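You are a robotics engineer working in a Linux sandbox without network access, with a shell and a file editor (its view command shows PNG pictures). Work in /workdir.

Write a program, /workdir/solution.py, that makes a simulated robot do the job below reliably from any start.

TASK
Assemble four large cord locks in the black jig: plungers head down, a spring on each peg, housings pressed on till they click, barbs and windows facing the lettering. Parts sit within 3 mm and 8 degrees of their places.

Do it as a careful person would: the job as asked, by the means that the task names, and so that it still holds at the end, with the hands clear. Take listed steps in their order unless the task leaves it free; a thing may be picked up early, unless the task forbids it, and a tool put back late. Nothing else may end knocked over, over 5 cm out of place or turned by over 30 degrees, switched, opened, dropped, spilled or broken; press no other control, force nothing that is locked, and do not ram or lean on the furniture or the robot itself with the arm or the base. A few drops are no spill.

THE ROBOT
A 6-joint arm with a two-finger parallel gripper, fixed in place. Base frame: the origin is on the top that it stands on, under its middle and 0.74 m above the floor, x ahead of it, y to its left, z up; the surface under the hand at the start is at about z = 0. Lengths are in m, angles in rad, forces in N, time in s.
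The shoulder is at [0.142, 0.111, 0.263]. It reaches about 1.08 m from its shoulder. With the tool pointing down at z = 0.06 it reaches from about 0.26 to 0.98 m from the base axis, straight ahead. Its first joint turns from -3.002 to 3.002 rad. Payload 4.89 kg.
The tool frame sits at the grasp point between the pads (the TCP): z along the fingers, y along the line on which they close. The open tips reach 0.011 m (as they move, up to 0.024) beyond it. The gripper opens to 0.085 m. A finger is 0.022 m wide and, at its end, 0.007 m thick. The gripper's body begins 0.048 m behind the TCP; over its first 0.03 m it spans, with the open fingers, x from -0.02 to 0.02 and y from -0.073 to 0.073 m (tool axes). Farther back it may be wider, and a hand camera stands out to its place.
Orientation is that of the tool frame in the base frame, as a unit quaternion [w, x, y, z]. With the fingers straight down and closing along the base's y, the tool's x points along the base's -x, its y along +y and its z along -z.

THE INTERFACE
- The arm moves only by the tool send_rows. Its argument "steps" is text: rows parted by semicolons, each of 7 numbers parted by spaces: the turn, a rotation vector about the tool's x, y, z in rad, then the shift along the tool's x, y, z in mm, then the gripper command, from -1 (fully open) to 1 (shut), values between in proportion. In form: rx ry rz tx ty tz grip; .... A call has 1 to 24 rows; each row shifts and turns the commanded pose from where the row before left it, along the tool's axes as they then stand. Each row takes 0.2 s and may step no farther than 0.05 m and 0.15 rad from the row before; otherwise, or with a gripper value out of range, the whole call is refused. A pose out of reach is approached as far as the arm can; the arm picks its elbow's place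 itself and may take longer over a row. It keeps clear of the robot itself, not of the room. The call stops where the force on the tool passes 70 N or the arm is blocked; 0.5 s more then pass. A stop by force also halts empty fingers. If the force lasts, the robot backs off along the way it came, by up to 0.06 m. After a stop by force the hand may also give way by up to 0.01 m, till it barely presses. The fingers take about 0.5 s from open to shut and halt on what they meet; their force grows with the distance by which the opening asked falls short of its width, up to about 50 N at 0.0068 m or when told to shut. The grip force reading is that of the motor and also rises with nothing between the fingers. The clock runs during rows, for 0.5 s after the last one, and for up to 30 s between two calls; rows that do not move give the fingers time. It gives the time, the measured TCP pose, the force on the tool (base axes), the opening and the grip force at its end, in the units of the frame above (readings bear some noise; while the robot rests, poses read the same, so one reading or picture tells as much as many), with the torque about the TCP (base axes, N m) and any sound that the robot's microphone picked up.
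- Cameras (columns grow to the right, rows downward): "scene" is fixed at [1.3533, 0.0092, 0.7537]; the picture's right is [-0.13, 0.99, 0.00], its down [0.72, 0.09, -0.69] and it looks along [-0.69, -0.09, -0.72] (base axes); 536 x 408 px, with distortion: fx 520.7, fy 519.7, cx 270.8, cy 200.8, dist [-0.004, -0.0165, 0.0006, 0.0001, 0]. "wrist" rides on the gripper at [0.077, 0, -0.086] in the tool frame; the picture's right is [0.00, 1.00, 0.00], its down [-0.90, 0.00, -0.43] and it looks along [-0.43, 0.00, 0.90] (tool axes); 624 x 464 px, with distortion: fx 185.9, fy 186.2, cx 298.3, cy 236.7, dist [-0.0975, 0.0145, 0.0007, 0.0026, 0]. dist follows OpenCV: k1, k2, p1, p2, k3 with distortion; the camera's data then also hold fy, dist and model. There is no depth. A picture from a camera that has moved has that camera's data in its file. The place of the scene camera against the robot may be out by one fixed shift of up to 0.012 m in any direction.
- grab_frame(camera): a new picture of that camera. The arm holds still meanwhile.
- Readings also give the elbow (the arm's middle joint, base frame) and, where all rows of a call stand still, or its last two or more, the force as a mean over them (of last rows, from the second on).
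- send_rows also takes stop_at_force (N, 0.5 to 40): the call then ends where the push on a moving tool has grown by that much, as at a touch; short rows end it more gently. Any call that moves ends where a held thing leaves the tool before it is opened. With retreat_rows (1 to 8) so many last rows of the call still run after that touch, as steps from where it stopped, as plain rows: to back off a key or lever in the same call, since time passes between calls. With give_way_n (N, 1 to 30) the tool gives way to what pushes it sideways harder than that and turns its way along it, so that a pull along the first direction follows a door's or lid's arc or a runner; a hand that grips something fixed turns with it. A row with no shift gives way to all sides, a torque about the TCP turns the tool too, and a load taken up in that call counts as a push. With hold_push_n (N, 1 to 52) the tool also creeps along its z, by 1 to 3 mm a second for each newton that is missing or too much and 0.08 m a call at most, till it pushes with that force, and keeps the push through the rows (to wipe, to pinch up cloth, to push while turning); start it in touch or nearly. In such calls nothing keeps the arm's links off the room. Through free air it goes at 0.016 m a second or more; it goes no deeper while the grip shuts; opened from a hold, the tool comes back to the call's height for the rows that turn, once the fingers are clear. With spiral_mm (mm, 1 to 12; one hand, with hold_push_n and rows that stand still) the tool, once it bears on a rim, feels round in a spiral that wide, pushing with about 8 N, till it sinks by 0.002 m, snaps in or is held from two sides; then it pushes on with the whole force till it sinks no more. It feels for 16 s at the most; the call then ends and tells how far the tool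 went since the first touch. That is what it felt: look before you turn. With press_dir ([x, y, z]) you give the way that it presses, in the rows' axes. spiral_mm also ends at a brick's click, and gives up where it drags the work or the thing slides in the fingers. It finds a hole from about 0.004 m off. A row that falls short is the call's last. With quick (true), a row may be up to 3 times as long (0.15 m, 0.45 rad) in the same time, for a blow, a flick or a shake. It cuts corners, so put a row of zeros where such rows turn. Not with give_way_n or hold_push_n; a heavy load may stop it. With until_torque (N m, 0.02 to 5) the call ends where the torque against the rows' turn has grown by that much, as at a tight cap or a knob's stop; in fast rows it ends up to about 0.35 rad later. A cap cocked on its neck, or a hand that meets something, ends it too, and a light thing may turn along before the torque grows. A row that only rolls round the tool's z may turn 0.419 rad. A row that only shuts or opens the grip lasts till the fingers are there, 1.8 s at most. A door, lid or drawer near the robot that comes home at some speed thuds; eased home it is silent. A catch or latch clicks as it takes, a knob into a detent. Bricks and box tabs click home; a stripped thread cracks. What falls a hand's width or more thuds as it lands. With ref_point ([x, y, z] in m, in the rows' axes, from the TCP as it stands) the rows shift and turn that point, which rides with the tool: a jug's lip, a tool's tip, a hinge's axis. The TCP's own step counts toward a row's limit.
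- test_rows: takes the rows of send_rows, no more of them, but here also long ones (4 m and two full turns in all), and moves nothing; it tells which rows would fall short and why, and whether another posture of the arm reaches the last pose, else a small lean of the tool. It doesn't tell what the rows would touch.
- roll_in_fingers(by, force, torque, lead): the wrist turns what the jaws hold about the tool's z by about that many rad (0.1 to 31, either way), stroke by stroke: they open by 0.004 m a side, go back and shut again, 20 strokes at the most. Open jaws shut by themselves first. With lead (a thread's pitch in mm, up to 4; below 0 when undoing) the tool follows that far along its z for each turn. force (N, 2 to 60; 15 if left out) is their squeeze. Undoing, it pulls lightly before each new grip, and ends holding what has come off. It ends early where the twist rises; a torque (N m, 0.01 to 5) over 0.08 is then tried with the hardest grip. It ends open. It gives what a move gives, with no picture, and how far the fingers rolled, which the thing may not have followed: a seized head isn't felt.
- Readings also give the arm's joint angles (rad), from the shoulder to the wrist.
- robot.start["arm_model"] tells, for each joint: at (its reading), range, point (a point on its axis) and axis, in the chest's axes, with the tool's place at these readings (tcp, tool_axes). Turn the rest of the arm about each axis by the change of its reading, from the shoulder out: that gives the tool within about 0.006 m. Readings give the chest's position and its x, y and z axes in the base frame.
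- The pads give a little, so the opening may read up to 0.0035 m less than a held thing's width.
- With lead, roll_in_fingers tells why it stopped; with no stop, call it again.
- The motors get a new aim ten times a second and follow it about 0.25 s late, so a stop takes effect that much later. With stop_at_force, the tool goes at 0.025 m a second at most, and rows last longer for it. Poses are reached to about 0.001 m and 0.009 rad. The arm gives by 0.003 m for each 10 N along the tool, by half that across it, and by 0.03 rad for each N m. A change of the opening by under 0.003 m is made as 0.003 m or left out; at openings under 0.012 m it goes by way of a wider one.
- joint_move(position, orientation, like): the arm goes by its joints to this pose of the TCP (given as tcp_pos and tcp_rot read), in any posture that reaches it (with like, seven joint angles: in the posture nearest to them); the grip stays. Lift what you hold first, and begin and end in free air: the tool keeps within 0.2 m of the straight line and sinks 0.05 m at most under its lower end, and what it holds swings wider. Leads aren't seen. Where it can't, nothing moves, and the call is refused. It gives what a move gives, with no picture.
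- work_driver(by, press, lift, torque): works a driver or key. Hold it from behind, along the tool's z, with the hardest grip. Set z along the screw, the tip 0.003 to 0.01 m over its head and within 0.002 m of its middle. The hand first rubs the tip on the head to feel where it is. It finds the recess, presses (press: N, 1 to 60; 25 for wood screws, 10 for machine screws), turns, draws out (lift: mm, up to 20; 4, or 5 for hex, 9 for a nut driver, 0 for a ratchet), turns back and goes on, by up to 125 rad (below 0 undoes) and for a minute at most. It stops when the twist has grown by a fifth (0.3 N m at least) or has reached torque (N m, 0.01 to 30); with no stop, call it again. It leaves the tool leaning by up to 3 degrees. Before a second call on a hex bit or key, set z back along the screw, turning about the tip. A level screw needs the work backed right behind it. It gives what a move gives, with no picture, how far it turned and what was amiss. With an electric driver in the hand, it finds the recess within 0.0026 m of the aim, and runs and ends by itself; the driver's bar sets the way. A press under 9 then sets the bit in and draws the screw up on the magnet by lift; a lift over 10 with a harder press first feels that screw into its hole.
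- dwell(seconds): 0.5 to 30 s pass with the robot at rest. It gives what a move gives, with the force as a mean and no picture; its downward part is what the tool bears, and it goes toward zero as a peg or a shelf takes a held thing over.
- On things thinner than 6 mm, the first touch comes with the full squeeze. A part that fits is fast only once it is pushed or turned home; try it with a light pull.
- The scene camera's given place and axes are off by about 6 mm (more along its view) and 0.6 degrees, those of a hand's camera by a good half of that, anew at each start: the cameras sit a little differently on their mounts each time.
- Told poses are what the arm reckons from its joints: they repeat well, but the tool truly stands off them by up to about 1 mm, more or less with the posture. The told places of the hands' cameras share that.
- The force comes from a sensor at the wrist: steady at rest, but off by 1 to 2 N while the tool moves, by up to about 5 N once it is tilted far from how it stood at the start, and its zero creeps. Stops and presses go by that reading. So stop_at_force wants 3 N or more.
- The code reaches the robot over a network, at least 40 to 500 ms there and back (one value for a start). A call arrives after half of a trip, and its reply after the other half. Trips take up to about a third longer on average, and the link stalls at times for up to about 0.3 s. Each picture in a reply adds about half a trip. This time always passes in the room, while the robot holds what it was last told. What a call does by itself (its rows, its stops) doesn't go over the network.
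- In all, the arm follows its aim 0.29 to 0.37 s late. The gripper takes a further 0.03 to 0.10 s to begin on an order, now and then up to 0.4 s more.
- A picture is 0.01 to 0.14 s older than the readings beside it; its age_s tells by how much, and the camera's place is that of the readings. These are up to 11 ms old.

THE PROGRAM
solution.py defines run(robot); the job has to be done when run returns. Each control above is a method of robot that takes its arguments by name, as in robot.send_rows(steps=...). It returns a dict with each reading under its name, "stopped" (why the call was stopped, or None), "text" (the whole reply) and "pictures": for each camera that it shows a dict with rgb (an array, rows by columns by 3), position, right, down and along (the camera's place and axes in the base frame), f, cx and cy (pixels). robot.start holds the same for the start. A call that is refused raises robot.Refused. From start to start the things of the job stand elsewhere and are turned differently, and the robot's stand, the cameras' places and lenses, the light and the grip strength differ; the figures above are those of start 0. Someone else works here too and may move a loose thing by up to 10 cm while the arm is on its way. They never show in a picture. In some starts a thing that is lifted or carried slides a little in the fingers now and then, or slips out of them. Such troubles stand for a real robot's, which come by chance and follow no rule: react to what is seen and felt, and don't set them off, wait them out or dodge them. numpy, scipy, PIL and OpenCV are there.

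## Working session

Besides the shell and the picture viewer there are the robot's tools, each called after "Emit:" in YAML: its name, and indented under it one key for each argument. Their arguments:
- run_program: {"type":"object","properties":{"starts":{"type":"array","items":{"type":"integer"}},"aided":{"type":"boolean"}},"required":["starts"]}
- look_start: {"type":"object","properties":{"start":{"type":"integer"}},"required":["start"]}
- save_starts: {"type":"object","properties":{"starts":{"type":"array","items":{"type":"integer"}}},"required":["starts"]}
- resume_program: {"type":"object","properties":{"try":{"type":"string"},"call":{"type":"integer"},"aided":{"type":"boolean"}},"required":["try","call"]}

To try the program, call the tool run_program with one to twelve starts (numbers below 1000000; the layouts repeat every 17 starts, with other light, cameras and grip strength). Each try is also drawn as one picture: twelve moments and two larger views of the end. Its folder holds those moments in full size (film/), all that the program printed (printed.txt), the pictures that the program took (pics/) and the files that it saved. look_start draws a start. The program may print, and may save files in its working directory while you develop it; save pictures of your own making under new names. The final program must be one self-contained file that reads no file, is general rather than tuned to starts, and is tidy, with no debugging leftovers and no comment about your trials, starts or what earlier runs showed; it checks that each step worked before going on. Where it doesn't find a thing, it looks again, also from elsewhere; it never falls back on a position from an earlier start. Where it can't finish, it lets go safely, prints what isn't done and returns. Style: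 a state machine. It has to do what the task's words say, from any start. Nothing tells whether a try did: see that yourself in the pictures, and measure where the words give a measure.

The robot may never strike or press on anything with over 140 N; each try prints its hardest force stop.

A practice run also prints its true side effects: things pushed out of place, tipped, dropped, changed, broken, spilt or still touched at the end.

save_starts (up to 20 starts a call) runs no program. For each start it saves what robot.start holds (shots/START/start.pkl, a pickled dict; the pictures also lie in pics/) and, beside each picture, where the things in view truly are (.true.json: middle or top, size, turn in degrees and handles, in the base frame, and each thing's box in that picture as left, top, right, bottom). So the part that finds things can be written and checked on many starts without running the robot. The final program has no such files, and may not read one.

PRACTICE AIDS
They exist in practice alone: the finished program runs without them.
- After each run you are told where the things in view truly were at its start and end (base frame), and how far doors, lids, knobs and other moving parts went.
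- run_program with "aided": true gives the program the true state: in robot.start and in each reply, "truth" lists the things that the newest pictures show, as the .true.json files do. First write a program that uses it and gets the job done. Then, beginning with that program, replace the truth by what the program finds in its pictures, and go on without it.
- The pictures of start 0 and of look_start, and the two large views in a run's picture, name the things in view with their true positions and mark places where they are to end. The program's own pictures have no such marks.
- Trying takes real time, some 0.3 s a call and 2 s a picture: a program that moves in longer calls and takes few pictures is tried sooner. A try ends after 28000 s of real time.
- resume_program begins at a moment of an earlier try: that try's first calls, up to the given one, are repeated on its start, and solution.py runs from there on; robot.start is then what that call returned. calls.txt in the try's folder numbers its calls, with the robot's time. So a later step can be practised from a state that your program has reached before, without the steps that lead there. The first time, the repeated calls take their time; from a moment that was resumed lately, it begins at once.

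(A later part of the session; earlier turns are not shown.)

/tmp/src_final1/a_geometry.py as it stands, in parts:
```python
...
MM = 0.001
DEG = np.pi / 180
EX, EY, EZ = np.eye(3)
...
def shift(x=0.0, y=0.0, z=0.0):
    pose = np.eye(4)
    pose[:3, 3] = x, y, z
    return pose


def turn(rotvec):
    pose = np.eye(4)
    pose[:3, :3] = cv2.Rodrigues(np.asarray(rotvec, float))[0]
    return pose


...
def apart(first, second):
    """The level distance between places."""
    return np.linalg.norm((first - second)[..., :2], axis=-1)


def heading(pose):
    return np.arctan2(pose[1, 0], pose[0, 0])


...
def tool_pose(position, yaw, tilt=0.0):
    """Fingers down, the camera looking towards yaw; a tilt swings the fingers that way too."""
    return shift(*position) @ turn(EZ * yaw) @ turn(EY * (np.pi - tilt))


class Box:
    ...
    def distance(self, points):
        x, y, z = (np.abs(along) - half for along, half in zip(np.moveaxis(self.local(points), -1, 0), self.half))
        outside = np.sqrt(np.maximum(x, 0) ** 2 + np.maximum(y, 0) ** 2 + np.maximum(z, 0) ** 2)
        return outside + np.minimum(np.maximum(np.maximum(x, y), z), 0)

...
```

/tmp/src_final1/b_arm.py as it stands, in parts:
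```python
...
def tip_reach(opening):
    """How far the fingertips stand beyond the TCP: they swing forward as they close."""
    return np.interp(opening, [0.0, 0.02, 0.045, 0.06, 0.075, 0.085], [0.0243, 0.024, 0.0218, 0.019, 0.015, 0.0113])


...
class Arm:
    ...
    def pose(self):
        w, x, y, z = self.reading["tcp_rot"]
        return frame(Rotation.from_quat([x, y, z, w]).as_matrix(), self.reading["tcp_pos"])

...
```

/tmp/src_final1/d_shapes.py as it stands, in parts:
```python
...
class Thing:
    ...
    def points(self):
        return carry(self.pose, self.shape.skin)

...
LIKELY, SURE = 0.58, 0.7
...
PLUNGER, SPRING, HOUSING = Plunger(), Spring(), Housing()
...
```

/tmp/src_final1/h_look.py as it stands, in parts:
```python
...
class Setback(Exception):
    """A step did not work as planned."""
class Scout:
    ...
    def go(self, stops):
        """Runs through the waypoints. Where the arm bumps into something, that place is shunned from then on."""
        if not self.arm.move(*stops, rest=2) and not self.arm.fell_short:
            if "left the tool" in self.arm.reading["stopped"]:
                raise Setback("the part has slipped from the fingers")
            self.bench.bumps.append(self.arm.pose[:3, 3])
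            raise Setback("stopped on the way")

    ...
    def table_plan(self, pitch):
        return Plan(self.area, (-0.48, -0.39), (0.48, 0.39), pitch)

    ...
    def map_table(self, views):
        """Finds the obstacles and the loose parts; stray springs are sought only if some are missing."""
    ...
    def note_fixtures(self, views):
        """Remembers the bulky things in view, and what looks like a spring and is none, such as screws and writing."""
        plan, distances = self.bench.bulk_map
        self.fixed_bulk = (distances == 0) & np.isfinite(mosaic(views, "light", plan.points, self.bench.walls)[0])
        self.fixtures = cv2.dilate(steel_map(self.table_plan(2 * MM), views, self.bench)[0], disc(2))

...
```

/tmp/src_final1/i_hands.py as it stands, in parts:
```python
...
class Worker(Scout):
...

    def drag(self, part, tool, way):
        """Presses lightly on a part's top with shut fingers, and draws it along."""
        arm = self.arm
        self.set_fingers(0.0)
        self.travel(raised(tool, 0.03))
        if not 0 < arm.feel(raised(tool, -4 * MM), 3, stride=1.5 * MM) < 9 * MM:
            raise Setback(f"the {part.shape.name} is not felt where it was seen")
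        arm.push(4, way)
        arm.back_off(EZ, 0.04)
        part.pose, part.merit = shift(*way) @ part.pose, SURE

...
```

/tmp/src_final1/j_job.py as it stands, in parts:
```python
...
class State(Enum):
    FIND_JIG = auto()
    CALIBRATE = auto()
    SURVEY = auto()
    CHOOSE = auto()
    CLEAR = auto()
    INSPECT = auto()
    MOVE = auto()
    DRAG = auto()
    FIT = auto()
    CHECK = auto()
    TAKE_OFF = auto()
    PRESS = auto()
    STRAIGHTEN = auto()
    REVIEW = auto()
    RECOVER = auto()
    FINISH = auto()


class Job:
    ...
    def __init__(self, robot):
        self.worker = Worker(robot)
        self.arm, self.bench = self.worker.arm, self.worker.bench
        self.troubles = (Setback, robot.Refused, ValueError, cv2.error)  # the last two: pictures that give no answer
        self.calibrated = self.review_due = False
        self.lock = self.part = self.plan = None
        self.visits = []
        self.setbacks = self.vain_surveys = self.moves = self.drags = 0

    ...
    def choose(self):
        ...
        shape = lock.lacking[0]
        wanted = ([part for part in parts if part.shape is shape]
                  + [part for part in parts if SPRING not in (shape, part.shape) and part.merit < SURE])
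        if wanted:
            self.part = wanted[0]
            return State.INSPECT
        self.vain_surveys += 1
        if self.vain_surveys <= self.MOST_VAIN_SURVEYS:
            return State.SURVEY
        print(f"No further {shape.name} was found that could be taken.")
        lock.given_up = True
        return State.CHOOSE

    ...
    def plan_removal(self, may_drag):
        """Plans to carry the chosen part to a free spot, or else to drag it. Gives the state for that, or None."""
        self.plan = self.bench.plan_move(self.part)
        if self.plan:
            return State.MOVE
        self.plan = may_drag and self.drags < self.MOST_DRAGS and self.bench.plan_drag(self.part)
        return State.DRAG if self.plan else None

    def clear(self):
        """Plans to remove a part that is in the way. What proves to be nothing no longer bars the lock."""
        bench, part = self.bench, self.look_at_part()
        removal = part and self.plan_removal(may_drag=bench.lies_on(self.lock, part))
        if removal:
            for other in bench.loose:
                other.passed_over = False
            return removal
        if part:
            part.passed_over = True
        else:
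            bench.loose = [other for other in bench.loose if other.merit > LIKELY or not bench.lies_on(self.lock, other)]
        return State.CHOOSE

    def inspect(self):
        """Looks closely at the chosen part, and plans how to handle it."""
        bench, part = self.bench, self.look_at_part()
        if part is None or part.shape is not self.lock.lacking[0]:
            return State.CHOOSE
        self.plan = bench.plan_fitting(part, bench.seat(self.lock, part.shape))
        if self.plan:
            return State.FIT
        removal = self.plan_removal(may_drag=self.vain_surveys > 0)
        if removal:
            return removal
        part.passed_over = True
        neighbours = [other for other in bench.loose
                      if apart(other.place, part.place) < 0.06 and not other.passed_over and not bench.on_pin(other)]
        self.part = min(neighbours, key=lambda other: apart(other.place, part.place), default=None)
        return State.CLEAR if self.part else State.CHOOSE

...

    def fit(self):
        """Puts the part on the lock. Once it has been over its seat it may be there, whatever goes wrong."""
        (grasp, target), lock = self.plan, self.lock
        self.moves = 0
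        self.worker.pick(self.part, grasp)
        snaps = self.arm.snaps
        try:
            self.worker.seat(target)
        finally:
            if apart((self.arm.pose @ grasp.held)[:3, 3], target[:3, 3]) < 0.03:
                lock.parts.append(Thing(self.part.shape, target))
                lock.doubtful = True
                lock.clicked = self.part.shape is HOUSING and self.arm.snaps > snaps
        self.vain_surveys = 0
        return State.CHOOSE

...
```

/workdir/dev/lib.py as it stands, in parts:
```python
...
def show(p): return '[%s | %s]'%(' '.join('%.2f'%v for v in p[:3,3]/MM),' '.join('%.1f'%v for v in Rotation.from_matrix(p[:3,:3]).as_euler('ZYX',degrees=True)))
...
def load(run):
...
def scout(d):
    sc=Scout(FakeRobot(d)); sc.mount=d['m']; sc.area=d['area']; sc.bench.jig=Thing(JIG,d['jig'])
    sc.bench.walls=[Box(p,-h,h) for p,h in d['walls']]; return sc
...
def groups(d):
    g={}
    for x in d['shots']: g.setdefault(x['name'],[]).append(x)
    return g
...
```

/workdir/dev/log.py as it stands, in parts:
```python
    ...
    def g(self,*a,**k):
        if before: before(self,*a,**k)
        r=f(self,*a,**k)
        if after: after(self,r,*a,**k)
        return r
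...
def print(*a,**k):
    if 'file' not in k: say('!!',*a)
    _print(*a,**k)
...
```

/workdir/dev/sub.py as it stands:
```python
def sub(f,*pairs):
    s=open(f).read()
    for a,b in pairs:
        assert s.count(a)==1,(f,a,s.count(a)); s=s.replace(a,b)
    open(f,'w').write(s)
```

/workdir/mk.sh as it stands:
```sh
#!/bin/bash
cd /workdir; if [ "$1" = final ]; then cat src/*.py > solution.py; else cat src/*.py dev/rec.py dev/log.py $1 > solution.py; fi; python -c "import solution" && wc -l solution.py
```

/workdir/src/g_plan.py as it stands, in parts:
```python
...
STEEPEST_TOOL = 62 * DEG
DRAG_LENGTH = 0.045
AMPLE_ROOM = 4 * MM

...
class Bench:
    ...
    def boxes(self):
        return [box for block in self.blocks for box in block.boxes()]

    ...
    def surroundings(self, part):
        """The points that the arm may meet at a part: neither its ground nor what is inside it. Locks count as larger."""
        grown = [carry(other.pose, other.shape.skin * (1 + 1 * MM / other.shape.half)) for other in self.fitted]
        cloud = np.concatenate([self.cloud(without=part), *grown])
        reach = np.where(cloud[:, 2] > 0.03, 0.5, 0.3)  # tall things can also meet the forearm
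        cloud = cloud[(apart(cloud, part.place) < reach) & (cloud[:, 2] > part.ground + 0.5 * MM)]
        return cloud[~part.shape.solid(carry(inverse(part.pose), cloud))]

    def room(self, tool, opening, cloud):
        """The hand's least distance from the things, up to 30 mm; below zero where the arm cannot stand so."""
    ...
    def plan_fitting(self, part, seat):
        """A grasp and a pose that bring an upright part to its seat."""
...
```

View /tmp/m.png

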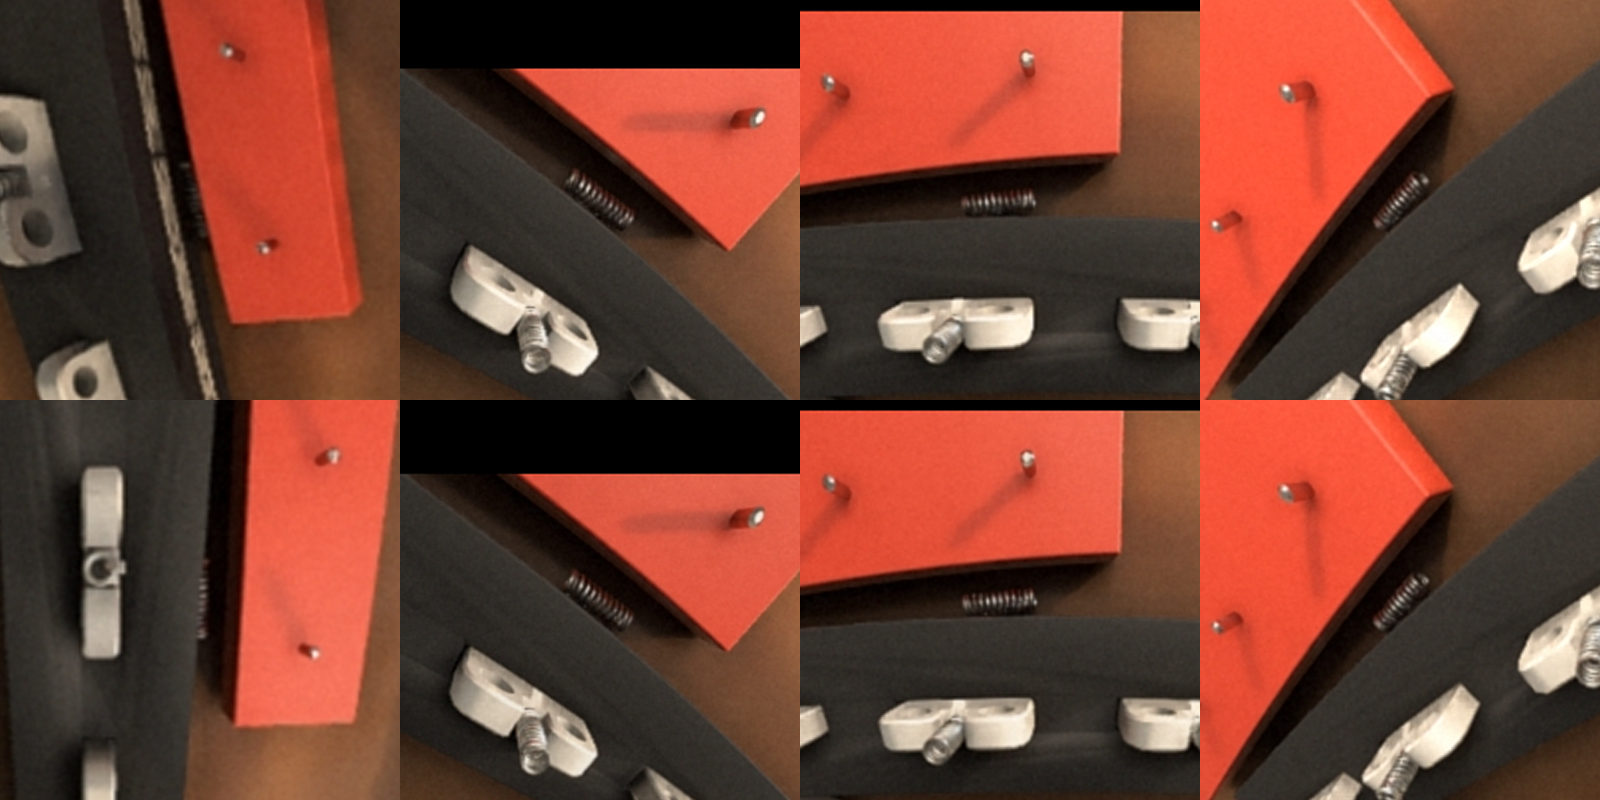

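```bash
cd /workdir; cat dev/mkres.py; cat dev/x_res.py | cut -c1-300; grep -n "class Block" -A75 src/d_shapes.py; grep -n "^class Thing" -A50 src/*.py; sed -n 97,128p src/g_plan.py
```

```text
"""python dev/mkres.py RUN 2,2,2,1 [clicked e.g. 1,1,0,0] -> dev/x_res.py (resume harness starting at SURVEY)"""
import pickle,sys,zlib,base64
exec(open('dev/lib.py').read())
d=load(sys.argv[1]); sc=scout(d); V=[x['view'] for x in d['shots'] if x['name'].startswith('calibrate')][:-7]
sc.map_table(V); sc.note_fixtures(V); MEM=base64.b64encode(zlib.compress(pickle.dumps((sc.fixed_bulk,sc.fixtures.round(2).astype(np.float16))))).decode(); print(len(V),len(MEM)); del d,sc,V
d=pickle.load(open(f'runs/{sys.argv[1]}/data.pkl','rb')); n=eval(sys.argv[2]); c=eval(sys.argv[3]) if len(sys.argv)>3 else (0,)*4
open('dev/x_res.py','w').write(f'''

def run(robot):
    R=G['R']=Rec(robot); G['log']=open('log.txt','w'); job=Job(R); w=job.worker; b=job.bench; arm=job.arm; G['lead']=0
    w.mount.offset=np.array({d['mount'].tolist()}); b.jig=Thing(JIG,np.array({d['jig'].tolist()})); w.area=np.array({d['area'].tolist()}); w.lowest=.034
    b.walls=[Box(np.array(p),-np.array(h),np.array(h)) for p,h in {[(p.tolist(),h.tolist()) for p,h in d['walls']]}]
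    job.calibrated=True; job.MOST_SETBACKS=8; job.review_due=True; R.ready=True
    arm.opening=FULL_OPENING if arm.width>.08 else round(arm.width,3)
    for l,k,c in zip(b.locks,{n},{c}):
        for s in ORDER[:k]: l.parts.append(Thing(s,b.seat(l,s)))
        l.clicked=bool(c)
    import zlib,base64; w.fixed_bulk,w.fixtures=pickle.loads(zlib.decompress(base64.b64decode('{MEM}'))); w.fixtures=w.fixtures.astype(np.float32)
    job.find_jig=lambda: State.SURVEY
    if 'EXTRA' in globals(): EXTRA(job)
    try: job.run()
    finally: R.save(mount=w.mount.offset,jig=b.jig.pose,area=w.area,walls=[(x.pose,x.half) for x in b.walls],start={{k:v for k,v in robot.start.items() if k!='pictures'}})
''')


def run(robot):
    R=G['R']=Rec(robot); G['log']=open('log.txt','w'); job=Job(R); w=job.worker; b=job.bench; arm=job.arm; G['lead']=0
    w.mount.offset=np.array([[0.9999836686705339, -0.0055709281761471465, -0.001275598477590927, -0.001527172498143514], [0.0055702534198619575, 0.9999843445488512, -0.0005319154474830737, 7.56384060757133e-05], [0.0012785417702749918, 0.0005248013538145225, 0.9999990449567844, -0.003160655418710317
    b.walls=[Box(np.array(p),-np.array(h),np.array(h)) for p,h in [([[-8.905808244457808e-17, 1.0, 1.6066503372291847e-16, 0.7225000000000015], [-0.4848096202463371, -1.8369701987210297e-16, 0.8746197071393957, -0.49287647649515115], [0.8746197071393957, 0.0, 0.4848096202463371, 0.11132557359428949]
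    job.calibrated=True; job.MOST_SETBACKS=8; job.review_due=True; R.ready=True
    arm.opening=FULL_OPENING if arm.width>.08 else round(arm.width,3)
    for l,k,c in zip(b.locks,(3, 3, 3, 3),(1, 1, 1, 1)):
        for s in ORDER[:k]: l.parts.append(Thing(s,b.seat(l,s)))
        l.clicked=bool(c)
    import zlib,base64; w.fixed_bulk,w.fixtures=pickle.loads(zlib.decompress(base64.b64decode('eJztnTlsJEt65/kkDQQUZBLrJmgUqGx2kXWxWOTbBhbaXaChwYzRNgFBI6kwC6yOGo0ModaQ80Ya4AFtqOW03XaZC/pl037utt82XW1+8WVk3JEReVfx+we6mlWZGfcv7oz4lz/6j9+doX78L3/3T3/7D/98/Rd/9fe/+Zvrv/2n//3b//WXv/nNX/7zpx//5C9+8zd/9fd/9
    job.find_jig=lambda: State.SURVEY
    if 'EXTRA' in globals(): EXTRA(job)
    try: job.run()
    finally: R.save(mount=w.mount.offset,jig=b.jig.pose,area=w.area,walls=[(x.pose,x.half) for x in b.walls],start={k:v for k,v in robot.start.items() if k!='pictures'})
def EXTRA(job):
    def exp():
        w=job.worker; b=job.bench; arm=job.arm; J=b.jig.pose
        w.map_table(w.overview(False)); cloud=np.concatenate([p.points() for p in b.fitted if p.shape is HOUSING]); end=max((l.parts[0].place for l in b.locks),key=lambda p:p[0])
        for op,y,Ds in ((55,0,(115,145,160,175)),(55,15,(115,130,145)),(55,25,(115,130,145,160)),(55,-15,(115,145)),(55,-25,(115,145))):
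            op*=MM; w.set_fingers(op)
            for D in Ds:
                tool=max((tool_pose((0,0,0),yw,t*DEG) for yw in (0,np.pi) for t in (55,-55)),key=lambda t:t[0,2]+t[2,0])
                tool=shift(end[0]+D*MM,end[1]+y*MM,0)@tool@shift(0,0,-tip_reach(op)); tool=raised(tool,1*MM-underside(tool,op))
                if D==Ds[0]: w.travel(raised(tool,.07))
                arm.move(raised(tool,.07)); h=next(h for h in np.arange(0,.08,.002) if b.room(raised(tool,h),op,cloud)>.016)
                arm.settle(raised(tool,h)); left=arm.feel(tool,3,stride=1.2*MM)
                loc=(cloud-arm.pose[:3,3])@arm.pose[:3,:3]; dist=np.min([bx.distance(loc) for bx in hand_bulk(op)[0]],0); k=dist.argmin()
                print('y',y,'D',D,'left %.1f'%(left/MM),'room %.1f'%(dist[k]/MM),loc[k]/MM,'h %.0f'%(h/MM),'F',arm.force,str(arm.reading['stopped'])[:70])
                arm.back_off(EZ,.03)
        return State.FINISH
    job.survey=exp; job.finish=lambda:0
275:class Block(Shape):
276-    """A long box on the table, origin under its middle.
277-
278-    Its colour is a channel that rises through the tone on it. Extras are smaller boxes (low and high corner) on it,
279-    posts are such boxes too thin to hide anything, and ledges are other heights at which a part can rest there.
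280-    """
281-
282-    def __init__(self, name, colour, tone, size, extras=(), posts=(), ledges=()):
283-        super().__init__()
284-        self.name, self.colour, self.tone, self.contrast = name, colour, tone, (tone[1] - tone[0]) / 2
285-        self.channel = "light" if colour == "wood" else colour
286-        self.size = np.array(size) * MM
287-        self.floors = np.array([size[2], *ledges]) * MM
288-        corners = np.array([(1, 1, 0), (-1, 1, 0), (-1, -1, 0), (1, -1, 0)]) * self.size / 2
289-        self.add_prism(corners, 0.0, self.size[2], EZ, 2.5 * MM, caps=(False, True))
290-        self.spans = [(corners[2], corners[0] + EZ * self.size[2]), *np.array(extras) * MM]
291-        grids = [lattice(low, high, 2 * MM) for low, high in [*self.spans, *np.array(posts) * MM]]
292-        self.skin = np.concatenate([face.reshape(-1, 3) for grid in grids
293-                                    for face in (grid[:, :, -1], grid[[0, -1]], grid[:, [0, -1]])])
294-
295-
296-@dataclass(eq=False)
297-class Thing:
298-    shape: Shape
299-    pose: np.ndarray
300-    agreement: float = 0.0
301-    merit: float = 0.0
302-    ground: float = 0.0
303-    passed_over: bool = False
304-
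305-    @property
306-    def place(self):
307-        return self.pose[:3, 3]
308-
309-    @property
310-    def upright(self):
311-        return bool(slant(self.pose[:3, 2]) < 6 * DEG)
312-
313-    def seen_within(self, pose, distance, angle):
314-        """Whether the thing was well seen, this close to a pose."""
315-        miss = gap(pose, self.pose)
316-        return self.agreement > 0.4 and np.linalg.norm(miss[:3]) < distance and np.linalg.norm(miss[3:]) < angle
317-
318-    def levelled(self):
319-        """The nearest pose in which a plunger or housing stands or lies on its ground."""
320-        rest = min(self.shape.rests(), key=lambda rest: np.linalg.norm(rest[2, :3] - self.pose[2, :3]))
321-        return on_table(*self.place[:2], heading(self.pose), self.ground) @ rest
322-
323-    def off_level(self):
324-        return np.abs(self.points() - carry(self.levelled(), self.shape.skin)).max()
325-
326-    def points(self):
327-        return carry(self.pose, self.shape.skin)
328-
329-    def boxes(self):
330-        return [Box(self.pose, low, high) for low, high in self.shape.spans]
331-
332-
333-LIKELY, SURE = 0.58, 0.7
334-SLOTS = np.array([-78, -26, 26, 78]) * MM
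335-SLOT_LENGTH, SLOT_FLOOR, SLOT_PLAY = 33 * MM, 16 * MM, 9 * DEG
336-PINS = np.array([-57, -19, 19, 57]) * MM
337-
338-PLUNGER, SPRING, HOUSING = Plunger(), Spring(), Housing()
339-JIG = Block("jig", "black", (0.6, 0.9), (211.6, 38.4, 22), [((-128, -12, 0), (128, 12, 5))], ledges=[16, 30])
340-SPRING_RACK = Block("spring rack", "red", (0.2, 0.6), (150, 30, 14),
341-                    posts=[((x - 1, -1, 14), (x + 1, 1, 24)) for x in PINS / MM])
342-PLUNGER_RACK = Block("plunger rack", "wood", (0.1, 0.35), (184, 30, 14))
343-HOUSING_RACK = Block("housing rack", "wood", (0.1, 0.35), (210, 30, 10),
344-                     [((x - 15, -3, 10), (x + 15, 3, 21)) for x in SLOTS / MM])
345-ORDER = (PLUNGER, SPRING, HOUSING)
346-
347-
348-@dataclass(eq=False)
349-class Lock:
350-    """What has been put together in one slot of the jig. It is doubtful till its parts have been checked."""
src/d_shapes.py:297:class Thing:
src/d_shapes.py-298-    shape: Shape
src/d_shapes.py-299-    pose: np.ndarray
src/d_shapes.py-300-    agreement: float = 0.0
src/d_shapes.py-301-    merit: float = 0.0
src/d_shapes.py-302-    ground: float = 0.0
src/d_shapes.py-303-    passed_over: bool = False
src/d_shapes.py-304-
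src/d_shapes.py-305-    @property
src/d_shapes.py-306-    def place(self):
src/d_shapes.py-307-        return self.pose[:3, 3]
src/d_shapes.py-308-
src/d_shapes.py-309-    @property
src/d_shapes.py-310-    def upright(self):
src/d_shapes.py-311-        return bool(slant(self.pose[:3, 2]) < 6 * DEG)
src/d_shapes.py-312-
src/d_shapes.py-313-    def seen_within(self, pose, distance, angle):
src/d_shapes.py-314-        """Whether the thing was well seen, this close to a pose."""
src/d_shapes.py-315-        miss = gap(pose, self.pose)
src/d_shapes.py-316-        return self.agreement > 0.4 and np.linalg.norm(miss[:3]) < distance and np.linalg.norm(miss[3:]) < angle
src/d_shapes.py-317-
src/d_shapes.py-318-    def levelled(self):
src/d_shapes.py-319-        """The nearest pose in which a plunger or housing stands or lies on its ground."""
src/d_shapes.py-320-        rest = min(self.shape.rests(), key=lambda rest: np.linalg.norm(rest[2, :3] - self.pose[2, :3]))
src/d_shapes.py-321-        return on_table(*self.place[:2], heading(self.pose), self.ground) @ rest
src/d_shapes.py-322-
src/d_shapes.py-323-    def off_level(self):
src/d_shapes.py-324-        return np.abs(self.points() - carry(self.levelled(), self.shape.skin)).max()
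src/d_shapes.py-325-
src/d_shapes.py-326-    def points(self):
src/d_shapes.py-327-        return carry(self.pose, self.shape.skin)
src/d_shapes.py-328-
src/d_shapes.py-329-    def boxes(self):
src/d_shapes.py-330-        return [Box(self.pose, low, high) for low, high in self.shape.spans]
src/d_shapes.py-331-
src/d_shapes.py-332-
src/d_shapes.py-333-LIKELY, SURE = 0.58, 0.7
src/d_shapes.py-334-SLOTS = np.array([-78, -26, 26, 78]) * MM
src/d_shapes.py-335-SLOT_LENGTH, SLOT_FLOOR, SLOT_PLAY = 33 * MM, 16 * MM, 9 * DEG
src/d_shapes.py-336-PINS = np.array([-57, -19, 19, 57]) * MM
src/d_shapes.py-337-
src/d_shapes.py-338-PLUNGER, SPRING, HOUSING = Plunger(), Spring(), Housing()
src/d_shapes.py-339-JIG = Block("jig", "black", (0.6, 0.9), (211.6, 38.4, 22), [((-128, -12, 0), (128, 12, 5))], ledges=[16, 30])
src/d_shapes.py-340-SPRING_RACK = Block("spring rack", "red", (0.2, 0.6), (150, 30, 14),
src/d_shapes.py-341-                    posts=[((x - 1, -1, 14), (x + 1, 1, 24)) for x in PINS / MM])
src/d_shapes.py-342-PLUNGER_RACK = Block("plunger rack", "wood", (0.1, 0.35), (184, 30, 14))
src/d_shapes.py-343-HOUSING_RACK = Block("housing rack", "wood", (0.1, 0.35), (210, 30, 10),
src/d_shapes.py-344-                     [((x - 15, -3, 10), (x + 15, 3, 21)) for x in SLOTS / MM])
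src/d_shapes.py-345-ORDER = (PLUNGER, SPRING, HOUSING)
src/d_shapes.py-346-
src/d_shapes.py-347-
class Bench:
    """What is known to stand on the table, and the room that it leaves the arm."""

    def __init__(self, linkage):
        self.linkage = linkage
        self.jig = None
        self.locks = [Lock(slot) for slot in SLOTS]
        self.racks, self.loose, self.walls, self.failed_picks, self.bumps = [], [], [], [], []
        self.clutter = self.spots = self.used_spots = np.zeros((0, 3))
        self.bulk_map = None

    def bulk_distance(self, points):
        """How far these points lie from the nearest bulky thing."""
        plan, distances = self.bulk_map
        return sample(distances, plan.cells(points))

    @property
    def blocks(self):
        return [self.jig, *self.racks] if self.jig else []

    @property
    def fitted(self):
        return [part for lock in self.locks for part in lock.parts]

    @property
    def checked(self):
        return [part for lock in self.locks if lock.clicked or not lock.doubtful for part in lock.parts]

    @property
    def spring_rack(self):
        return next((rack for rack in self.racks if rack.shape is SPRING_RACK), None)
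```

```bash
cd /workdir; grep -n "def solid" -B1 -A4 src/d_shapes.py | head -40; grep -n "^class Shape" -A16 src/d_shapes.py; grep -n "def plan_drag" -A20 src/g_plan.py; grep -n "fixtures" src/*.py; grep -n "^class Box" -A22 src/a_geometry.py
```

```text
67-
68:    def solid(self, points):
69-        return np.zeros(points.shape[:-1], bool)
70-
71-    def outline(self, eye):
72-        """The edge points where the surface turns away from the eye, and the outward direction across the view."""
--
158-
159:    def solid(self, points):
160-        column = np.clip(points[..., 0] / MM * 10 + 170, 0, 339).astype(int)
161-        row = np.clip(points[..., 2] / MM * 10 + 150, 0, 299).astype(int)
162-        peg = (np.abs(points[..., 0]) < 2 * MM) & (points[..., 2] > 2.55 * MM)
163-        return (self.face[row, column] > 0) & (np.abs(points[..., 1]) < np.where(peg, 1.0 * MM, 3.0 * MM))
--
215-
216:    def solid(self, points):
217-        p, q = self.SQUARENESS
218-        x, y, z = np.moveaxis(np.abs(points / self.half).astype(np.float32), -1, 0)
219-        bored = np.hypot(np.abs(points[..., 0]) - self.HOLES[1], points[..., 2]) < self.HOLE_RADIUS
220-        return ((x ** p + z ** p) ** (q / p) + y ** q < 1) & ~bored
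--
270-
271:    def solid(self, points):
272-        return (np.hypot(points[..., 0], points[..., 1]) < self.half[0]) & (np.abs(points[..., 2]) < self.half[2])
273-
274-
275-class Block(Shape):
44:class Shape:
45-    """A solid known by points on its sharp edges, each with the normals of the two faces that meet there."""
46-    channel = "white"
47-    contrast = 0.12
48-
49-    def __init__(self):
50-        self.rim = np.zeros((0, 3, 3))
51-
52-    def add_edge(self, start, end, first, second, spacing):
53-        count = max(1, round(np.linalg.norm(end - start) / spacing))
54-        points = start + (np.arange(count) + 0.5)[:, None] / count * (end - start)
55-        normals = np.broadcast_to([first, second], (count, 2, 3))
56-        self.rim = np.concatenate([self.rim, np.concatenate([points[:, None], normals], 1)])
57-
58-    def add_prism(self, corners, low, high, axis, spacing, caps=(True, True)):
59-        """The edges of a polygon drawn out along an axis; seen against the axis, the solid lies to its left."""
60-        ahead = np.roll(corners, -1, 0)
308:    def plan_drag(self, part):
309-        """A pose of the shut fingers on the part's top, and a free way along which they draw it towards the open table."""
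310-        cloud, skin = self.surroundings(part), part.points()
311-        things, top = cKDTree(cloud[:, :2]), skin[skin[:, 2] > skin[:, 2].max() - 1 * MM].mean(0)
312-
313-        def clearance(way):
314-            return min([things.query((skin + way)[:, :2])[0].min()] + [wall.distance(skin + way).min() for wall in self.walls])
315-
316-        least = min(clearance(0.0) - 1 * MM, 3 * MM)
317-        yaws = heading(self.jig.pose) + np.arange(0, 360, 15) * DEG
318-        ways = [DRAG_LENGTH * turn(EZ * yaw)[:3, 0] for yaw in yaws]
319-        ways = [way for way in ways if all(clearance(way * share) > least for share in np.arange(1, 10) / 9)]
320-        ways.sort(key=lambda way: apart(self.spots, part.place + way).min(initial=1.0) - min(clearance(way), 0.025))
321-        for way, tilt, yaw in product(ways[:5], np.array([0, 20, -20, 35, -35, 50, -50]) * DEG, yaws):
322-            tool = shift(*top) @ tool_pose((0, 0, 0), yaw, tilt) @ shift(-11 * MM * np.sign(tilt), 0, -tip_reach(0))
323-            if all(self.room(shift(*step) @ tool, 0.0, cloud) > 1.5 * MM
324-                   for step in (0 * way, way / 2, way, EZ * 0.04, way + EZ * 0.04, EZ * 0.08)):
325-                return tool, way
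326-        return None
327-
328-    def plan_fitting(self, part, seat):
src/f_springs.py:83:def find_springs(plan, views, bench, count, fixtures=0.0):
src/f_springs.py:86:    steel -= fixtures
src/h_look.py:19:        self.fixtures, self.fixed_bulk = 0.0, False
src/h_look.py:150:            self.note_parts(find_springs(self.table_plan(2 * MM), views, bench, 8, self.fixtures))
src/h_look.py:152:    def note_fixtures(self, views):
src/h_look.py:156:        self.fixtures = cv2.dilate(steel_map(self.table_plan(2 * MM), views, self.bench)[0], disc(2))
src/j_job.py:64:        worker.note_fixtures(views)
src/j_job.py:77:            worker.fixtures = 0.0
97:class Box:
98-    def __init__(self, pose, low, high):
99-        low, high = np.asarray(low, float), np.asarray(high, float)
100-        self.pose = pose @ shift(*(low + high) / 2)
101-        self.half = np.abs(high - low) / 2
102-
103-    def local(self, points):
104-        return (points - self.pose[:3, 3]) @ self.pose[:3, :3]
105-
106-    def corners(self):
107-        return carry(self.pose, (np.indices((2, 2, 2)).reshape(3, -1).T * 2 - 1) * self.half)
108-
109-    def distance(self, points):
110-        x, y, z = (np.abs(along) - half for along, half in zip(np.moveaxis(self.local(points), -1, 0), self.half))
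111-        outside = np.sqrt(np.maximum(x, 0) ** 2 + np.maximum(y, 0) ** 2 + np.maximum(z, 0) ** 2)
112-        return outside + np.minimum(np.maximum(np.maximum(x, y), z), 0)
113-
114-    def hides(self, eye, points):
115-        """Which of the points lie behind or in the box, seen from the eye."""
116-        enter, leave = 0.0, 1.0
117-        for start, end, half in zip(self.local(eye), np.moveaxis(self.local(points), -1, 0), self.half):
118-            way = end - start + 1e-12
119-            a, b = (-half - start) / way, (half - start) / way
```

```bash
cd /workdir; python - <<'E'
exec(open('dev/sub.py').read())
s=open('src/g_plan.py').read()
a=s.index('    def plan_drag(self, part):'); b=s.index('    def plan_fitting(self, part, seat):')
new='''    def free_ways(self, skin, cloud, ways, cost):
        """The cheapest few of the ways along which a thing with this skin can slide without meeting another."""
        things = cKDTree(cloud[:, :2])

        def clearance(way):
            return min([things.query((skin + way)[:, :2])[0].min()] + [wall.distance(skin + way).min() for wall in self.walls])

        least = min(clearance(0.0) - 1 * MM, 3 * MM)
        ways = [way for way in ways if all(clearance(way * share) > least for share in np.arange(1, 10) / 9)]
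        return sorted(ways, key=lambda way: cost(way) - min(clearance(way), 0.025))[:5]

    def plan_stroke(self, top, ways, yaws, cloud):
        """A pose of the shut fingers on this point, and the first of the ways that they have room to go."""
        for way, tilt, yaw in product(ways, np.array([0, 20, -20, 35, -35, 50, -50]) * DEG, yaws):
            tool = shift(*top) @ tool_pose((0, 0, 0), yaw, tilt) @ shift(-11 * MM * np.sign(tilt), 0, -tip_reach(0))
            if all(self.room(shift(*step) @ tool, 0.0, cloud) > 1.5 * MM
                   for step in (0 * way, way / 2, way, EZ * 0.04, way + EZ * 0.04, EZ * 0.08)):
                return tool, way
        return None

    def plan_drag(self, part):
        """A stroke that draws a part towards the open table."""
        cloud, skin = self.surroundings(part), part.points()
        yaws = heading(self.jig.pose) + np.arange(0, 360, 15) * DEG
        ways = self.free_ways(skin, cloud, [DRAG_LENGTH * turn(EZ * yaw)[:3, 0] for yaw in yaws],
                              lambda way: apart(self.spots, part.place + way).min(initial=1.0))
        return self.plan_stroke(skin[skin[:, 2] > skin[:, 2].max() - 1 * MM].mean(0), ways, yaws, cloud)

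    def plan_widening(self, rack, hemmed):
        """A stroke that draws a rack sideways, if that opens a narrow gap between it and these points."""
        cloud, skin, things = self.cloud(), rack.points(), cKDTree(hemmed[:, :2])

        def span(way):
            return things.query((skin + way)[:, :2])[0].min()

        if span(0.0) > NARROW_GAP:
            return None
        top, beside = rack.place + EZ * rack.shape.size[2], rack.boxes()[0].distance(cloud * (1, 1, 0)) > 1 * MM
        ways = [side * length * rack.pose[:3, 1] for side, length in product((-1, 1), RACK_DRAG_LENGTHS)]
        ways = self.free_ways(skin, cloud[beside], [way for way in ways if span(way) > span(0.0) + 0.01],
                              lambda way: -2 * span(way))
        return self.plan_stroke(top, ways, heading(rack.pose) + np.arange(0, 360, 90) * DEG,
                                cloud[beside | (cloud[:, 2] > top[2] + 1 * MM)])

'''
open('src/g_plan.py','w').write(s[:a]+new+s[b:])
sub('src/g_plan.py',('DRAG_LENGTH = 0.045\n','DRAG_LENGTH, RACK_DRAG_LENGTHS = 0.045, (0.035, 0.027, 0.02)\nNARROW_GAP = 0.022\n'))
sub('src/j_job.py',
('    DRAG = auto()\n','    DRAG = auto()\n    WIDEN = auto()\n'),
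('        self.visits = []\n','        self.visits, self.drawn_racks = [], []\n'),
('''            worker.fixtures = 0.0
''','''            worker.fixtures *= apart(worker.table_plan(2 * MM).points, self.bench.jig.place) > 0.2
'''),
('''            return State.SURVEY
        print(f"No further''','''            return self.vain_surveys > 1 and self.plan_widening(bench.jig) or State.SURVEY
        print(f"No further'''),
('''    def clear(self):
''','''    def plan_widening(self, thing):
        """Plans to draw aside a rack that stands too close to a thing, each rack only once. Gives the state, or None."""
        for rack in self.bench.racks:
            plan = rack.shape not in self.drawn_racks and self.bench.plan_widening(rack, thing.points())
            if plan:
                self.part, self.plan = rack, plan
                return State.WIDEN
        return None

    def clear(self):
'''),
('''        removal = self.plan_removal(may_drag=self.vain_surveys > 0)
        if removal:
            return removal
''','''        remedy = self.plan_removal(may_drag=self.vain_surveys > 0) or self.vain_surveys > 0 and self.plan_widening(part)
        if remedy:
            return remedy
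'''),
('''    def fit(self):
''','''    def widen(self):
        """Draws a rack a little aside, to open a gap that is too narrow to see or reach into."""
        self.worker.drag(self.part, *self.plan)
        self.drawn_racks.append(self.part.shape)
        return State.SURVEY

    def fit(self):
'''))
sub('src/i_hands.py',
('''    def drag(self, part, tool, way):
        """Presses lightly on a part's top with shut fingers, and draws it along."""''','''    def drag(self, thing, tool, way):
        """Presses lightly on a thing's top with shut fingers, and draws it along."""'''),
('''raise Setback(f"the {part.shape.name} is not felt where it was seen")''','''raise Setback(f"the {thing.shape.name} is not felt where it was seen")'''),
('''        part.pose, part.merit = shift(*way) @ part.pose, SURE''','''        thing.pose, thing.merit = shift(*way) @ thing.pose, SURE'''))
E
cat > /tmp/t.py <<'E'
exec(open('/workdir/dev/lib.py').read())
d=load('x152'); sc=scout(d); b=sc.bench; g=groups(d)
k=[k for k in g if k.startswith('calibrate')][0]; V=[x['view'] for x in g[k]][:-7]
sc.map_table(V); sc.note_fixtures(V); print([(r.shape.name,show(r.pose)) for r in b.racks],len(b.loose), sc.fixtures.shape, sc.table_plan(2*MM).points.shape)
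for withsprings in (1,0):
    if not withsprings: b.loose=[p for p in b.loose if p.shape is HOUSING]
    for r in b.racks:
        t=time.process_time(); pl=b.plan_widening(r,b.jig.points()); print(r.shape.name,pl and (show(pl[0]),pl[1]/MM),'%.1f'%(time.process_time()-t))
E
python /tmp/t.py
```

```text
[('spring rack', '[585.94 -252.65 0.00 | 2.9 0.0 -0.0]'), ('housing rack', '[652.81 -386.27 0.03 | 0.0 0.0 -0.0]'), ('plunger rack', '[702.57 -178.32 -0.16 | -1.1 -0.0 -0.0]')] 12 (390, 480) (390, 480, 3)
spring rack ('[585.94 -252.65 38.30 | -177.1 0.0 180.0]', array([-1.36, 26.97, -0.  ])) 0.2
housing rack None 0.0
plunger rack None 0.0
spring rack ('[585.94 -252.65 38.30 | -177.1 0.0 180.0]', array([-1.77, 34.96, -0.  ])) 0.2
housing rack None 0.0
plunger rack None 0.0
```

```bash
cd /workdir; grep -n "== recover\|== survey" runs/067_start152/log.txt | head -6; python dev/mkres.py x152 2,2,2,1; ./mk.sh dev/x_res.py
```

```text
24: 126  296 == recover 2 plunger
25: 131  303 == survey 2 plunger
37: 199  458 == survey 3 plunger
94: 493 1123 == recover 3 spring
95: 498 1130 == survey 3 spring
110: 588 1313 == survey 3 None
8 14404
2613 solution.py
```

Emit:
resume_program:
  try: "067_start152"
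  call: 498
  aided: false

```text
start 152: the program ran to its end; ended at 5860 s after 1953 calls; force stops 0; side effects: none; picture: runs/068_start152/film.png
truly, at the start (base frame, m): large lock plunger middle [0.829, -0.278, 0.012], turned -13.0 degrees; large lock plunger middle [0.516, -0.059, 0.012], turned -146.0 degrees; large lock plunger middle [0.519, -0.201, 0.012], turned 19.0 degrees; large lock plunger middle [0.625, -0.119, 0.012], turned 61.0 degrees; large lock housing middle [0.447, -0.337, 0.007], turned -26.0 degrees; large lock housing middle [0.789, -0.148, 0.007], turned -5.0 degrees; large lock housing middle [0.559, -0.336, 0.007], turned -178.0 degrees; large lock housing middle [0.555, -0.137, 0.007], turned 179.0 degrees; red cord tip middle [0.299, -0.314, 0.006], turned 180.0 degrees; red cord tip middle [0.258, -0.314, 0.006], turned -180.0 degrees; yellow cord tip middle [0.344, -0.314, 0.006], turned -180.0 degrees; white cord tip middle [0.213, -0.314, 0.006], turned 180.0 degrees; yellow cord tip middle [0.385, -0.314, 0.006], turned 180.0 degrees; white cord tip middle [0.172, -0.314, 0.006], turned -180.0 degrees; blue cord tip middle [0.126, -0.314, 0.006], turned 180.0 degrees; red drawcord middle [0.278, -0.228, 0.003]
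truly, at the end (base frame, m): large lock housing middle [0.679, -0.295, 0.037], turned -180.0 degrees; large lock housing middle [0.575, -0.295, 0.037], turned -180.0 degrees; large lock housing middle [0.731, -0.295, 0.037], turned -180.0 degrees; large lock housing middle [0.627, -0.295, 0.037], turned -180.0 degrees; plunger rack middle [0.703, -0.178, 0.007], turned -179.0 degrees; spring rack middle [0.585, -0.219, 0.011], turned -176.0 degrees; housing rack middle [0.653, -0.385, 0.011], turned 180.0 degrees; yellow cord tip middle [0.385, -0.314, 0.006], turned 180.0 degrees; leaflet middle [0.759, -0.537, 0.133], turned 174.0 degrees; red drawcord middle [0.278, -0.228, 0.003]
move: the spring is not in the fingers as it should be
move: the spring is not in the fingers as it should be
move: something is in the way of the fingers
move: something is in the way of the fingers
move: the spring is not in the fingers as it should be
move: the spring is not in the fingers as it should be
move: something is in the way of the fingers
```

```bash
cd /workdir; grep -v "seated\|route\|== re\|== surv" runs/068_start152/log.txt | grep -v "feel left [34].[0-9] under 47" | sed "s/('h', [0-9.]*, [0-9]*, -[0-9]*), //g" | cut -c1-190 | sed -n 1,105p
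```

```text
  19 1164 [('p', 0.42, 708, -182), ('s', 0.35, 715, -184), ('s', 0.35, 688, -185)]
  87 1313 insp spring [715.6 -184.2 19.3 | -1.3 90.0 0.0] 0.49 lead 6.7 gr 14 no truth
  87 1313 == clear 3 spring
 100 1375 insp NONE for spring [688.0 -184.6 16.2 | 180.0 90.0 0.0] 0.35
 137 1470 [('s', 0.35, 703, -275)]
 150 1516 insp NONE for spring [703.3 -275.4 10.5 | -0.5 90.0 0.0] 0.35
 150 1516 == widen 3 spring rack
 154 1532    feel left 3.5 under 13.5 xy [ 0.57 -0.21] F [0.3 0.2 1.8] 
 155 1535    push 4 under 13.6 [ 0.3 -0.5  3.8] None
 200 1615 [('s', 0.38, 714, -184)]
 207 1651 insp spring [717.3 -184.5 16.2 | -1.2 90.0 0.0] 0.50 lead 6.7 gr 14 no truth
 207 1651 == move 3 spring
 207 1651 pick w4.3 o16.3 tilt 12 camz 0.21 held [-4.3 0.0 24.1 | -180.0 -78.0 -180.0] under 14.7
 214 1675    feel left 2.5 under 13.9 xy [-0.23  0.01] F [0.  0.7 2. ] 
 215 1676 !! move: the spring is not in the fingers as it should be
 263 1762 [('s', 0.48, 723, -184)]
 335 1924 insp spring [718.5 -183.4 22.3 | 179.3 90.0 0.0] 0.54 lead 1.8 gr 14 no truth
 335 1924 == move 3 spring
 335 1924 pick w4.3 o16.3 tilt 35 camz -0.57 held [-1.1 0.0 23.1 | 0.0 -55.0 180.0] under 14.4
 345 1954    feel left 2.4 under 13.9 xy [-0.11  0.26] F [0.1 0.7 2.6] 
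 346 1956 !! move: the spring is not in the fingers as it should be
 394 2041 [('s', 0.32, 638, -294)]
 436 2139 == clear 2 spring
 446 2163 insp NONE for spring [637.6 -293.8 31.0 | 0.0 0.0 0.0] 0.32
 527 2339 [('p', 0.36, 778, -185), ('p', 0.37, 718, -185), ('s', 0.56, 676, -273), ('s', 0.51, 652, -273), ('s', 0.38, 774, -297), ('s', 0.37, 634, -273), ('s', 0.35, 702, -185)]
 539 2394 insp NONE for spring [676.3 -272.8 14.0 | 0.4 90.0 0.0] 0.56
 545 2406 insp spring [633.8 -272.2 2.2 | 0.3 90.0 0.0] 0.71 lead 2.3 gr 0 no truth
 545 2406 == move 3 spring
 545 2406 pick w18.0 o30.0 tilt 0 camz -0.00 held [-8.0 0.0 22.5 | -90.0 -90.0 0.0] under 0.7
 550 2432    feel left 4.5 under 6.1 xy [0.1  0.21] F [0.3 0.9 1.1] 
 550 2432 !! move: something is in the way of the fingers
 616 2577 [('p', 0.39, 771, -185), ('p', 0.36, 722, -185), ('s', 0.55, 676, -273), ('s', 0.49, 662, -270), ('s', 0.46, 649, -278), ('s', 0.42, 609, -275), ('s', 0.4, 635, -270), ('s', 0.39, 
 700 2765 insp NONE for spring [609.2 -275.3 10.7 | -0.6 90.0 0.0] 0.42
 712 2795 insp NONE for spring [676.0 -273.4 13.4 | 0.3 90.0 0.0] 0.55
 718 2806 insp spring [634.0 -272.6 2.2 | 0.3 90.0 0.0] 0.70 lead 1.3 gr 0 no truth
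 731 2866 insp NONE for spring [774.8 -295.3 2.2 | 74.0 90.0 0.0] 0.36
 738 2884 insp spring [689.7 -185.5 13.8 | 4.3 90.0 0.0] 0.48 lead 1.3 gr 0 no truth
 738 2884 == move 3 spring
 738 2884 pick w4.3 o16.3 tilt 45 camz 0.71 held [-4.5 0.0 25.8 | 180.0 -45.0 180.0] under 10.3
 746 2912    feel left 3.7 under 14.1 xy [ 0.2  -0.43] F [0.8 0.6 2.1] 
 746 2912 !! move: something is in the way of the fingers
 811 3056 [('p', 0.39, 771, -185), ('p', 0.36, 725, -185), ('s', 0.55, 677, -272), ('s', 0.5, 663, -270), ('s', 0.47, 721, -185), ('s', 0.37, 775, -295), ('s', 0.35, 634, -272)]
 890 3240 insp NONE for spring [676.6 -272.5 14.7 | 0.5 90.0 0.0] 0.55
 904 3284 insp NONE for spring [774.5 -295.2 2.2 | 67.8 90.0 0.0] 0.37
 911 3303 insp spring [633.9 -272.3 2.2 | 0.3 90.0 0.0] 0.58 lead 3.7 gr 0 no truth
 919 3349 insp spring [717.9 -184.7 20.0 | 4.4 90.0 0.0] 0.56 lead 3.7 gr 0 no truth
 919 3349 == move 3 spring
 919 3349 pick w4.3 o16.3 tilt 25 camz -0.42 held [13.7 0.0 20.1 | 0.0 -65.0 -0.0] under 17.4
 927 3402 !! move: the spring is not in the fingers as it should be
 995 3549 [('p', 0.39, 771, -185), ('p', 0.36, 721, -185), ('s', 0.54, 676, -273), ('s', 0.51, 651, -274), ('s', 0.41, 609, -275), ('s', 0.41, 714, -185), ('s', 0.37, 775, -295), ('s', 0.35,
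1066 3706 insp spring [633.8 -272.2 2.2 | 0.3 90.0 0.0] 0.74 lead 1.2 gr 0 no truth
1066 3706 == clear 3 spring
1077 3753 insp NONE for spring [608.7 -274.9 11.3 | -0.5 90.0 0.0] 0.41
1089 3786 insp NONE for spring [759.5 -183.8 11.3 | 173.2 90.0 0.0] 0.31
1101 3817 insp NONE for spring [676.3 -273.4 13.5 | 0.3 90.0 0.0] 0.54
1114 3860 insp NONE for spring [774.9 -295.1 2.2 | 73.5 90.0 0.0] 0.37
1121 3876 insp spring [716.4 -184.7 18.7 | -175.7 90.0 0.0] 0.50 lead 1.2 gr 0 no truth
1121 3876 == move 3 spring
1121 3876 pick w4.3 o16.3 tilt 25 camz 0.42 held [-6.4 0.0 25.3 | -180.0 -65.0 -180.0] under 17.7
1129 3925 !! move: the spring is not in the fingers as it should be
1198 4077 [('p', 0.38, 773, -185), ('p', 0.36, 720, -185), ('s', 0.56, 677, -273), ('s', 0.49, 651, -275), ('s', 0.42, 612, -275), ('s', 0.38, 701, -185), ('s', 0.37, 634, -273), ('s', 0.36,
1262 4223 insp spring [634.0 -272.1 2.2 | 0.3 90.0 0.0] 0.69 lead 2.0 gr 0 no truth
1262 4223 == clear 3 spring
1273 4274 insp NONE for spring [611.9 -274.9 11.4 | -1.0 90.0 0.0] 0.42
1285 4304 insp NONE for spring [676.8 -272.6 14.6 | 0.5 90.0 0.0] 0.56
1299 4347 insp NONE for spring [775.0 -295.2 2.2 | 78.5 90.0 0.0] 0.36
1306 4364 insp spring [689.6 -185.6 14.1 | 4.3 90.0 0.0] 0.50 lead 2.0 gr 0 no truth
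1306 4364 == move 3 spring
1306 4364 pick w4.3 o16.3 tilt 45 camz 0.71 held [-1.5 0.0 23.8 | 0.0 45.0 180.0] under 7.0
1311 4388    feel left 7.0 under 14.2 xy [ 0.05 -0.2 ] F [0.7 1.8 1.7] 
1311 4388 !! move: something is in the way of the fingers
1377 4536 [('p', 0.37, 721, -185), ('s', 0.55, 676, -273), ('s', 0.4, 634, -272), ('s', 0.4, 719, -185), ('s', 0.37, 773, -295), ('s', 0.32, 759, -184)]
1453 4713 insp NONE for spring [759.4 -183.5 11.1 | 173.8 90.0 0.0] 0.32
1461 4738 insp spring [634.0 -272.3 2.2 | 0.3 90.0 0.0] 0.60 lead 2.0 gr 0 no truth
1461 4738 == move 3 spring
1461 4738 pick w18.0 o30.0 tilt 0 camz 0.00 held [-9.2 0.0 22.5 | -90.0 -90.0 0.0] under 0.7
1467 4769    feel left 3.2 under 0.6 xy [0.22 0.43] F [0.5 1.1 1.7] 
1477 4793    feel left 5.9 under 1.2 xy [ 0.93 -0.2 ] F [0.9 1.2 1.4] 
1489 4820 insp spring [655.9 -102.4 2.2 | 40.1 90.0 0.0] 0.79 lead 2.0 gr 0 no truth
1489 4820 == move 3 spring
1489 4820 pick w4.3 o16.3 tilt 55 camz 0.82 held [-6.9 0.0 26.9 | -180.0 -35.0 -180.0] under 0.4
1500 4849    feel left 2.7 under 0.2 xy [ 0.17 -0.05] F [0.7 2.  2.4] 
1505 4864    feel left 4.9 under 0.9 xy [ 0.85 -0.1 ] F [1.  2.2 2. ] 
1516 4884 insp spring [677.2 -102.0 9.0 | 94.4 0.0 0.0] 0.62 lead 2.0 gr 0 no truth
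1516 4884 == fit 3 spring
1516 4884 pick w4.3 o16.3 tilt 0 camz 0.00 held [0.0 0.0 25.2 | 180.0 0.0 180.0] under 10.0
1533 4931    feel left 2.5 under 40.9 xy [ 0.07 -0.53] F [1.2 1.1 1.3] 
1565 4997 insp housing [558.8 -336.4 7.1 | -177.4 0.0 90.0] 0.85 lead 2.0 gr 0 no truth
1565 4997 == move 0 housing
1565 4997 pick w43.2 o55.2 tilt 0 camz 0.00 held [0.0 0.0 16.0 | 90.0 0.0 -90.0] under 1.1
1569 5006    there True 0.91 [ 0.11 -0.62 -0.  ]
1572 5015    feel left 2.6 under 0.1 xy [-0.07  0.2 ] F [0.9 0.7 1.3] 
1579 5036    feel left 5.7 under 1.5 xy [ 0.62 -0.1 ] F [1.5 0.8 1.1] 
1594 5065 insp housing [464.1 -139.3 7.1 | 120.3 0.0 90.0] 0.89 lead 2.0 gr 0 no truth
1594 5065 == move 0 housing
1594 5065 pick w43.2 o55.2 tilt 55 camz 0.82 held [-6.5 0.0 17.5 | 90.0 -0.0 -145.0] under 0.8
1598 5075    there True 0.91 [ 0.27 -0.24  0.01]
1601 5084    feel left 2.5 under -0.0 xy [ 0.31 -0.21] F [1.5 1.  2.2] 
1608 5104    feel left 5.3 under 0.5 xy [0.3  0.07] F [0.7 1.1 2.4] 
1620 5128 insp housing [465.9 -123.9 13.7 | -0.5 0.0 0.0] 0.86 lead 2.9 gr 0 no truth
1620 5128 == fit 0 housing
1620 5128 pick w13.7 o25.7 tilt 0 camz 0.00 held [0.0 0.0 18.1 | 0.0 0.0 180.0] under 7.7
1625 5140    there True 0.88 [-0.06  0.38  0.01]
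1646 5185 == press 0 housing
1653 5201    feel left 4.0 under 51.8 xy [ 0.56 -0.27] F [0.8 0.5 2. ] 
```

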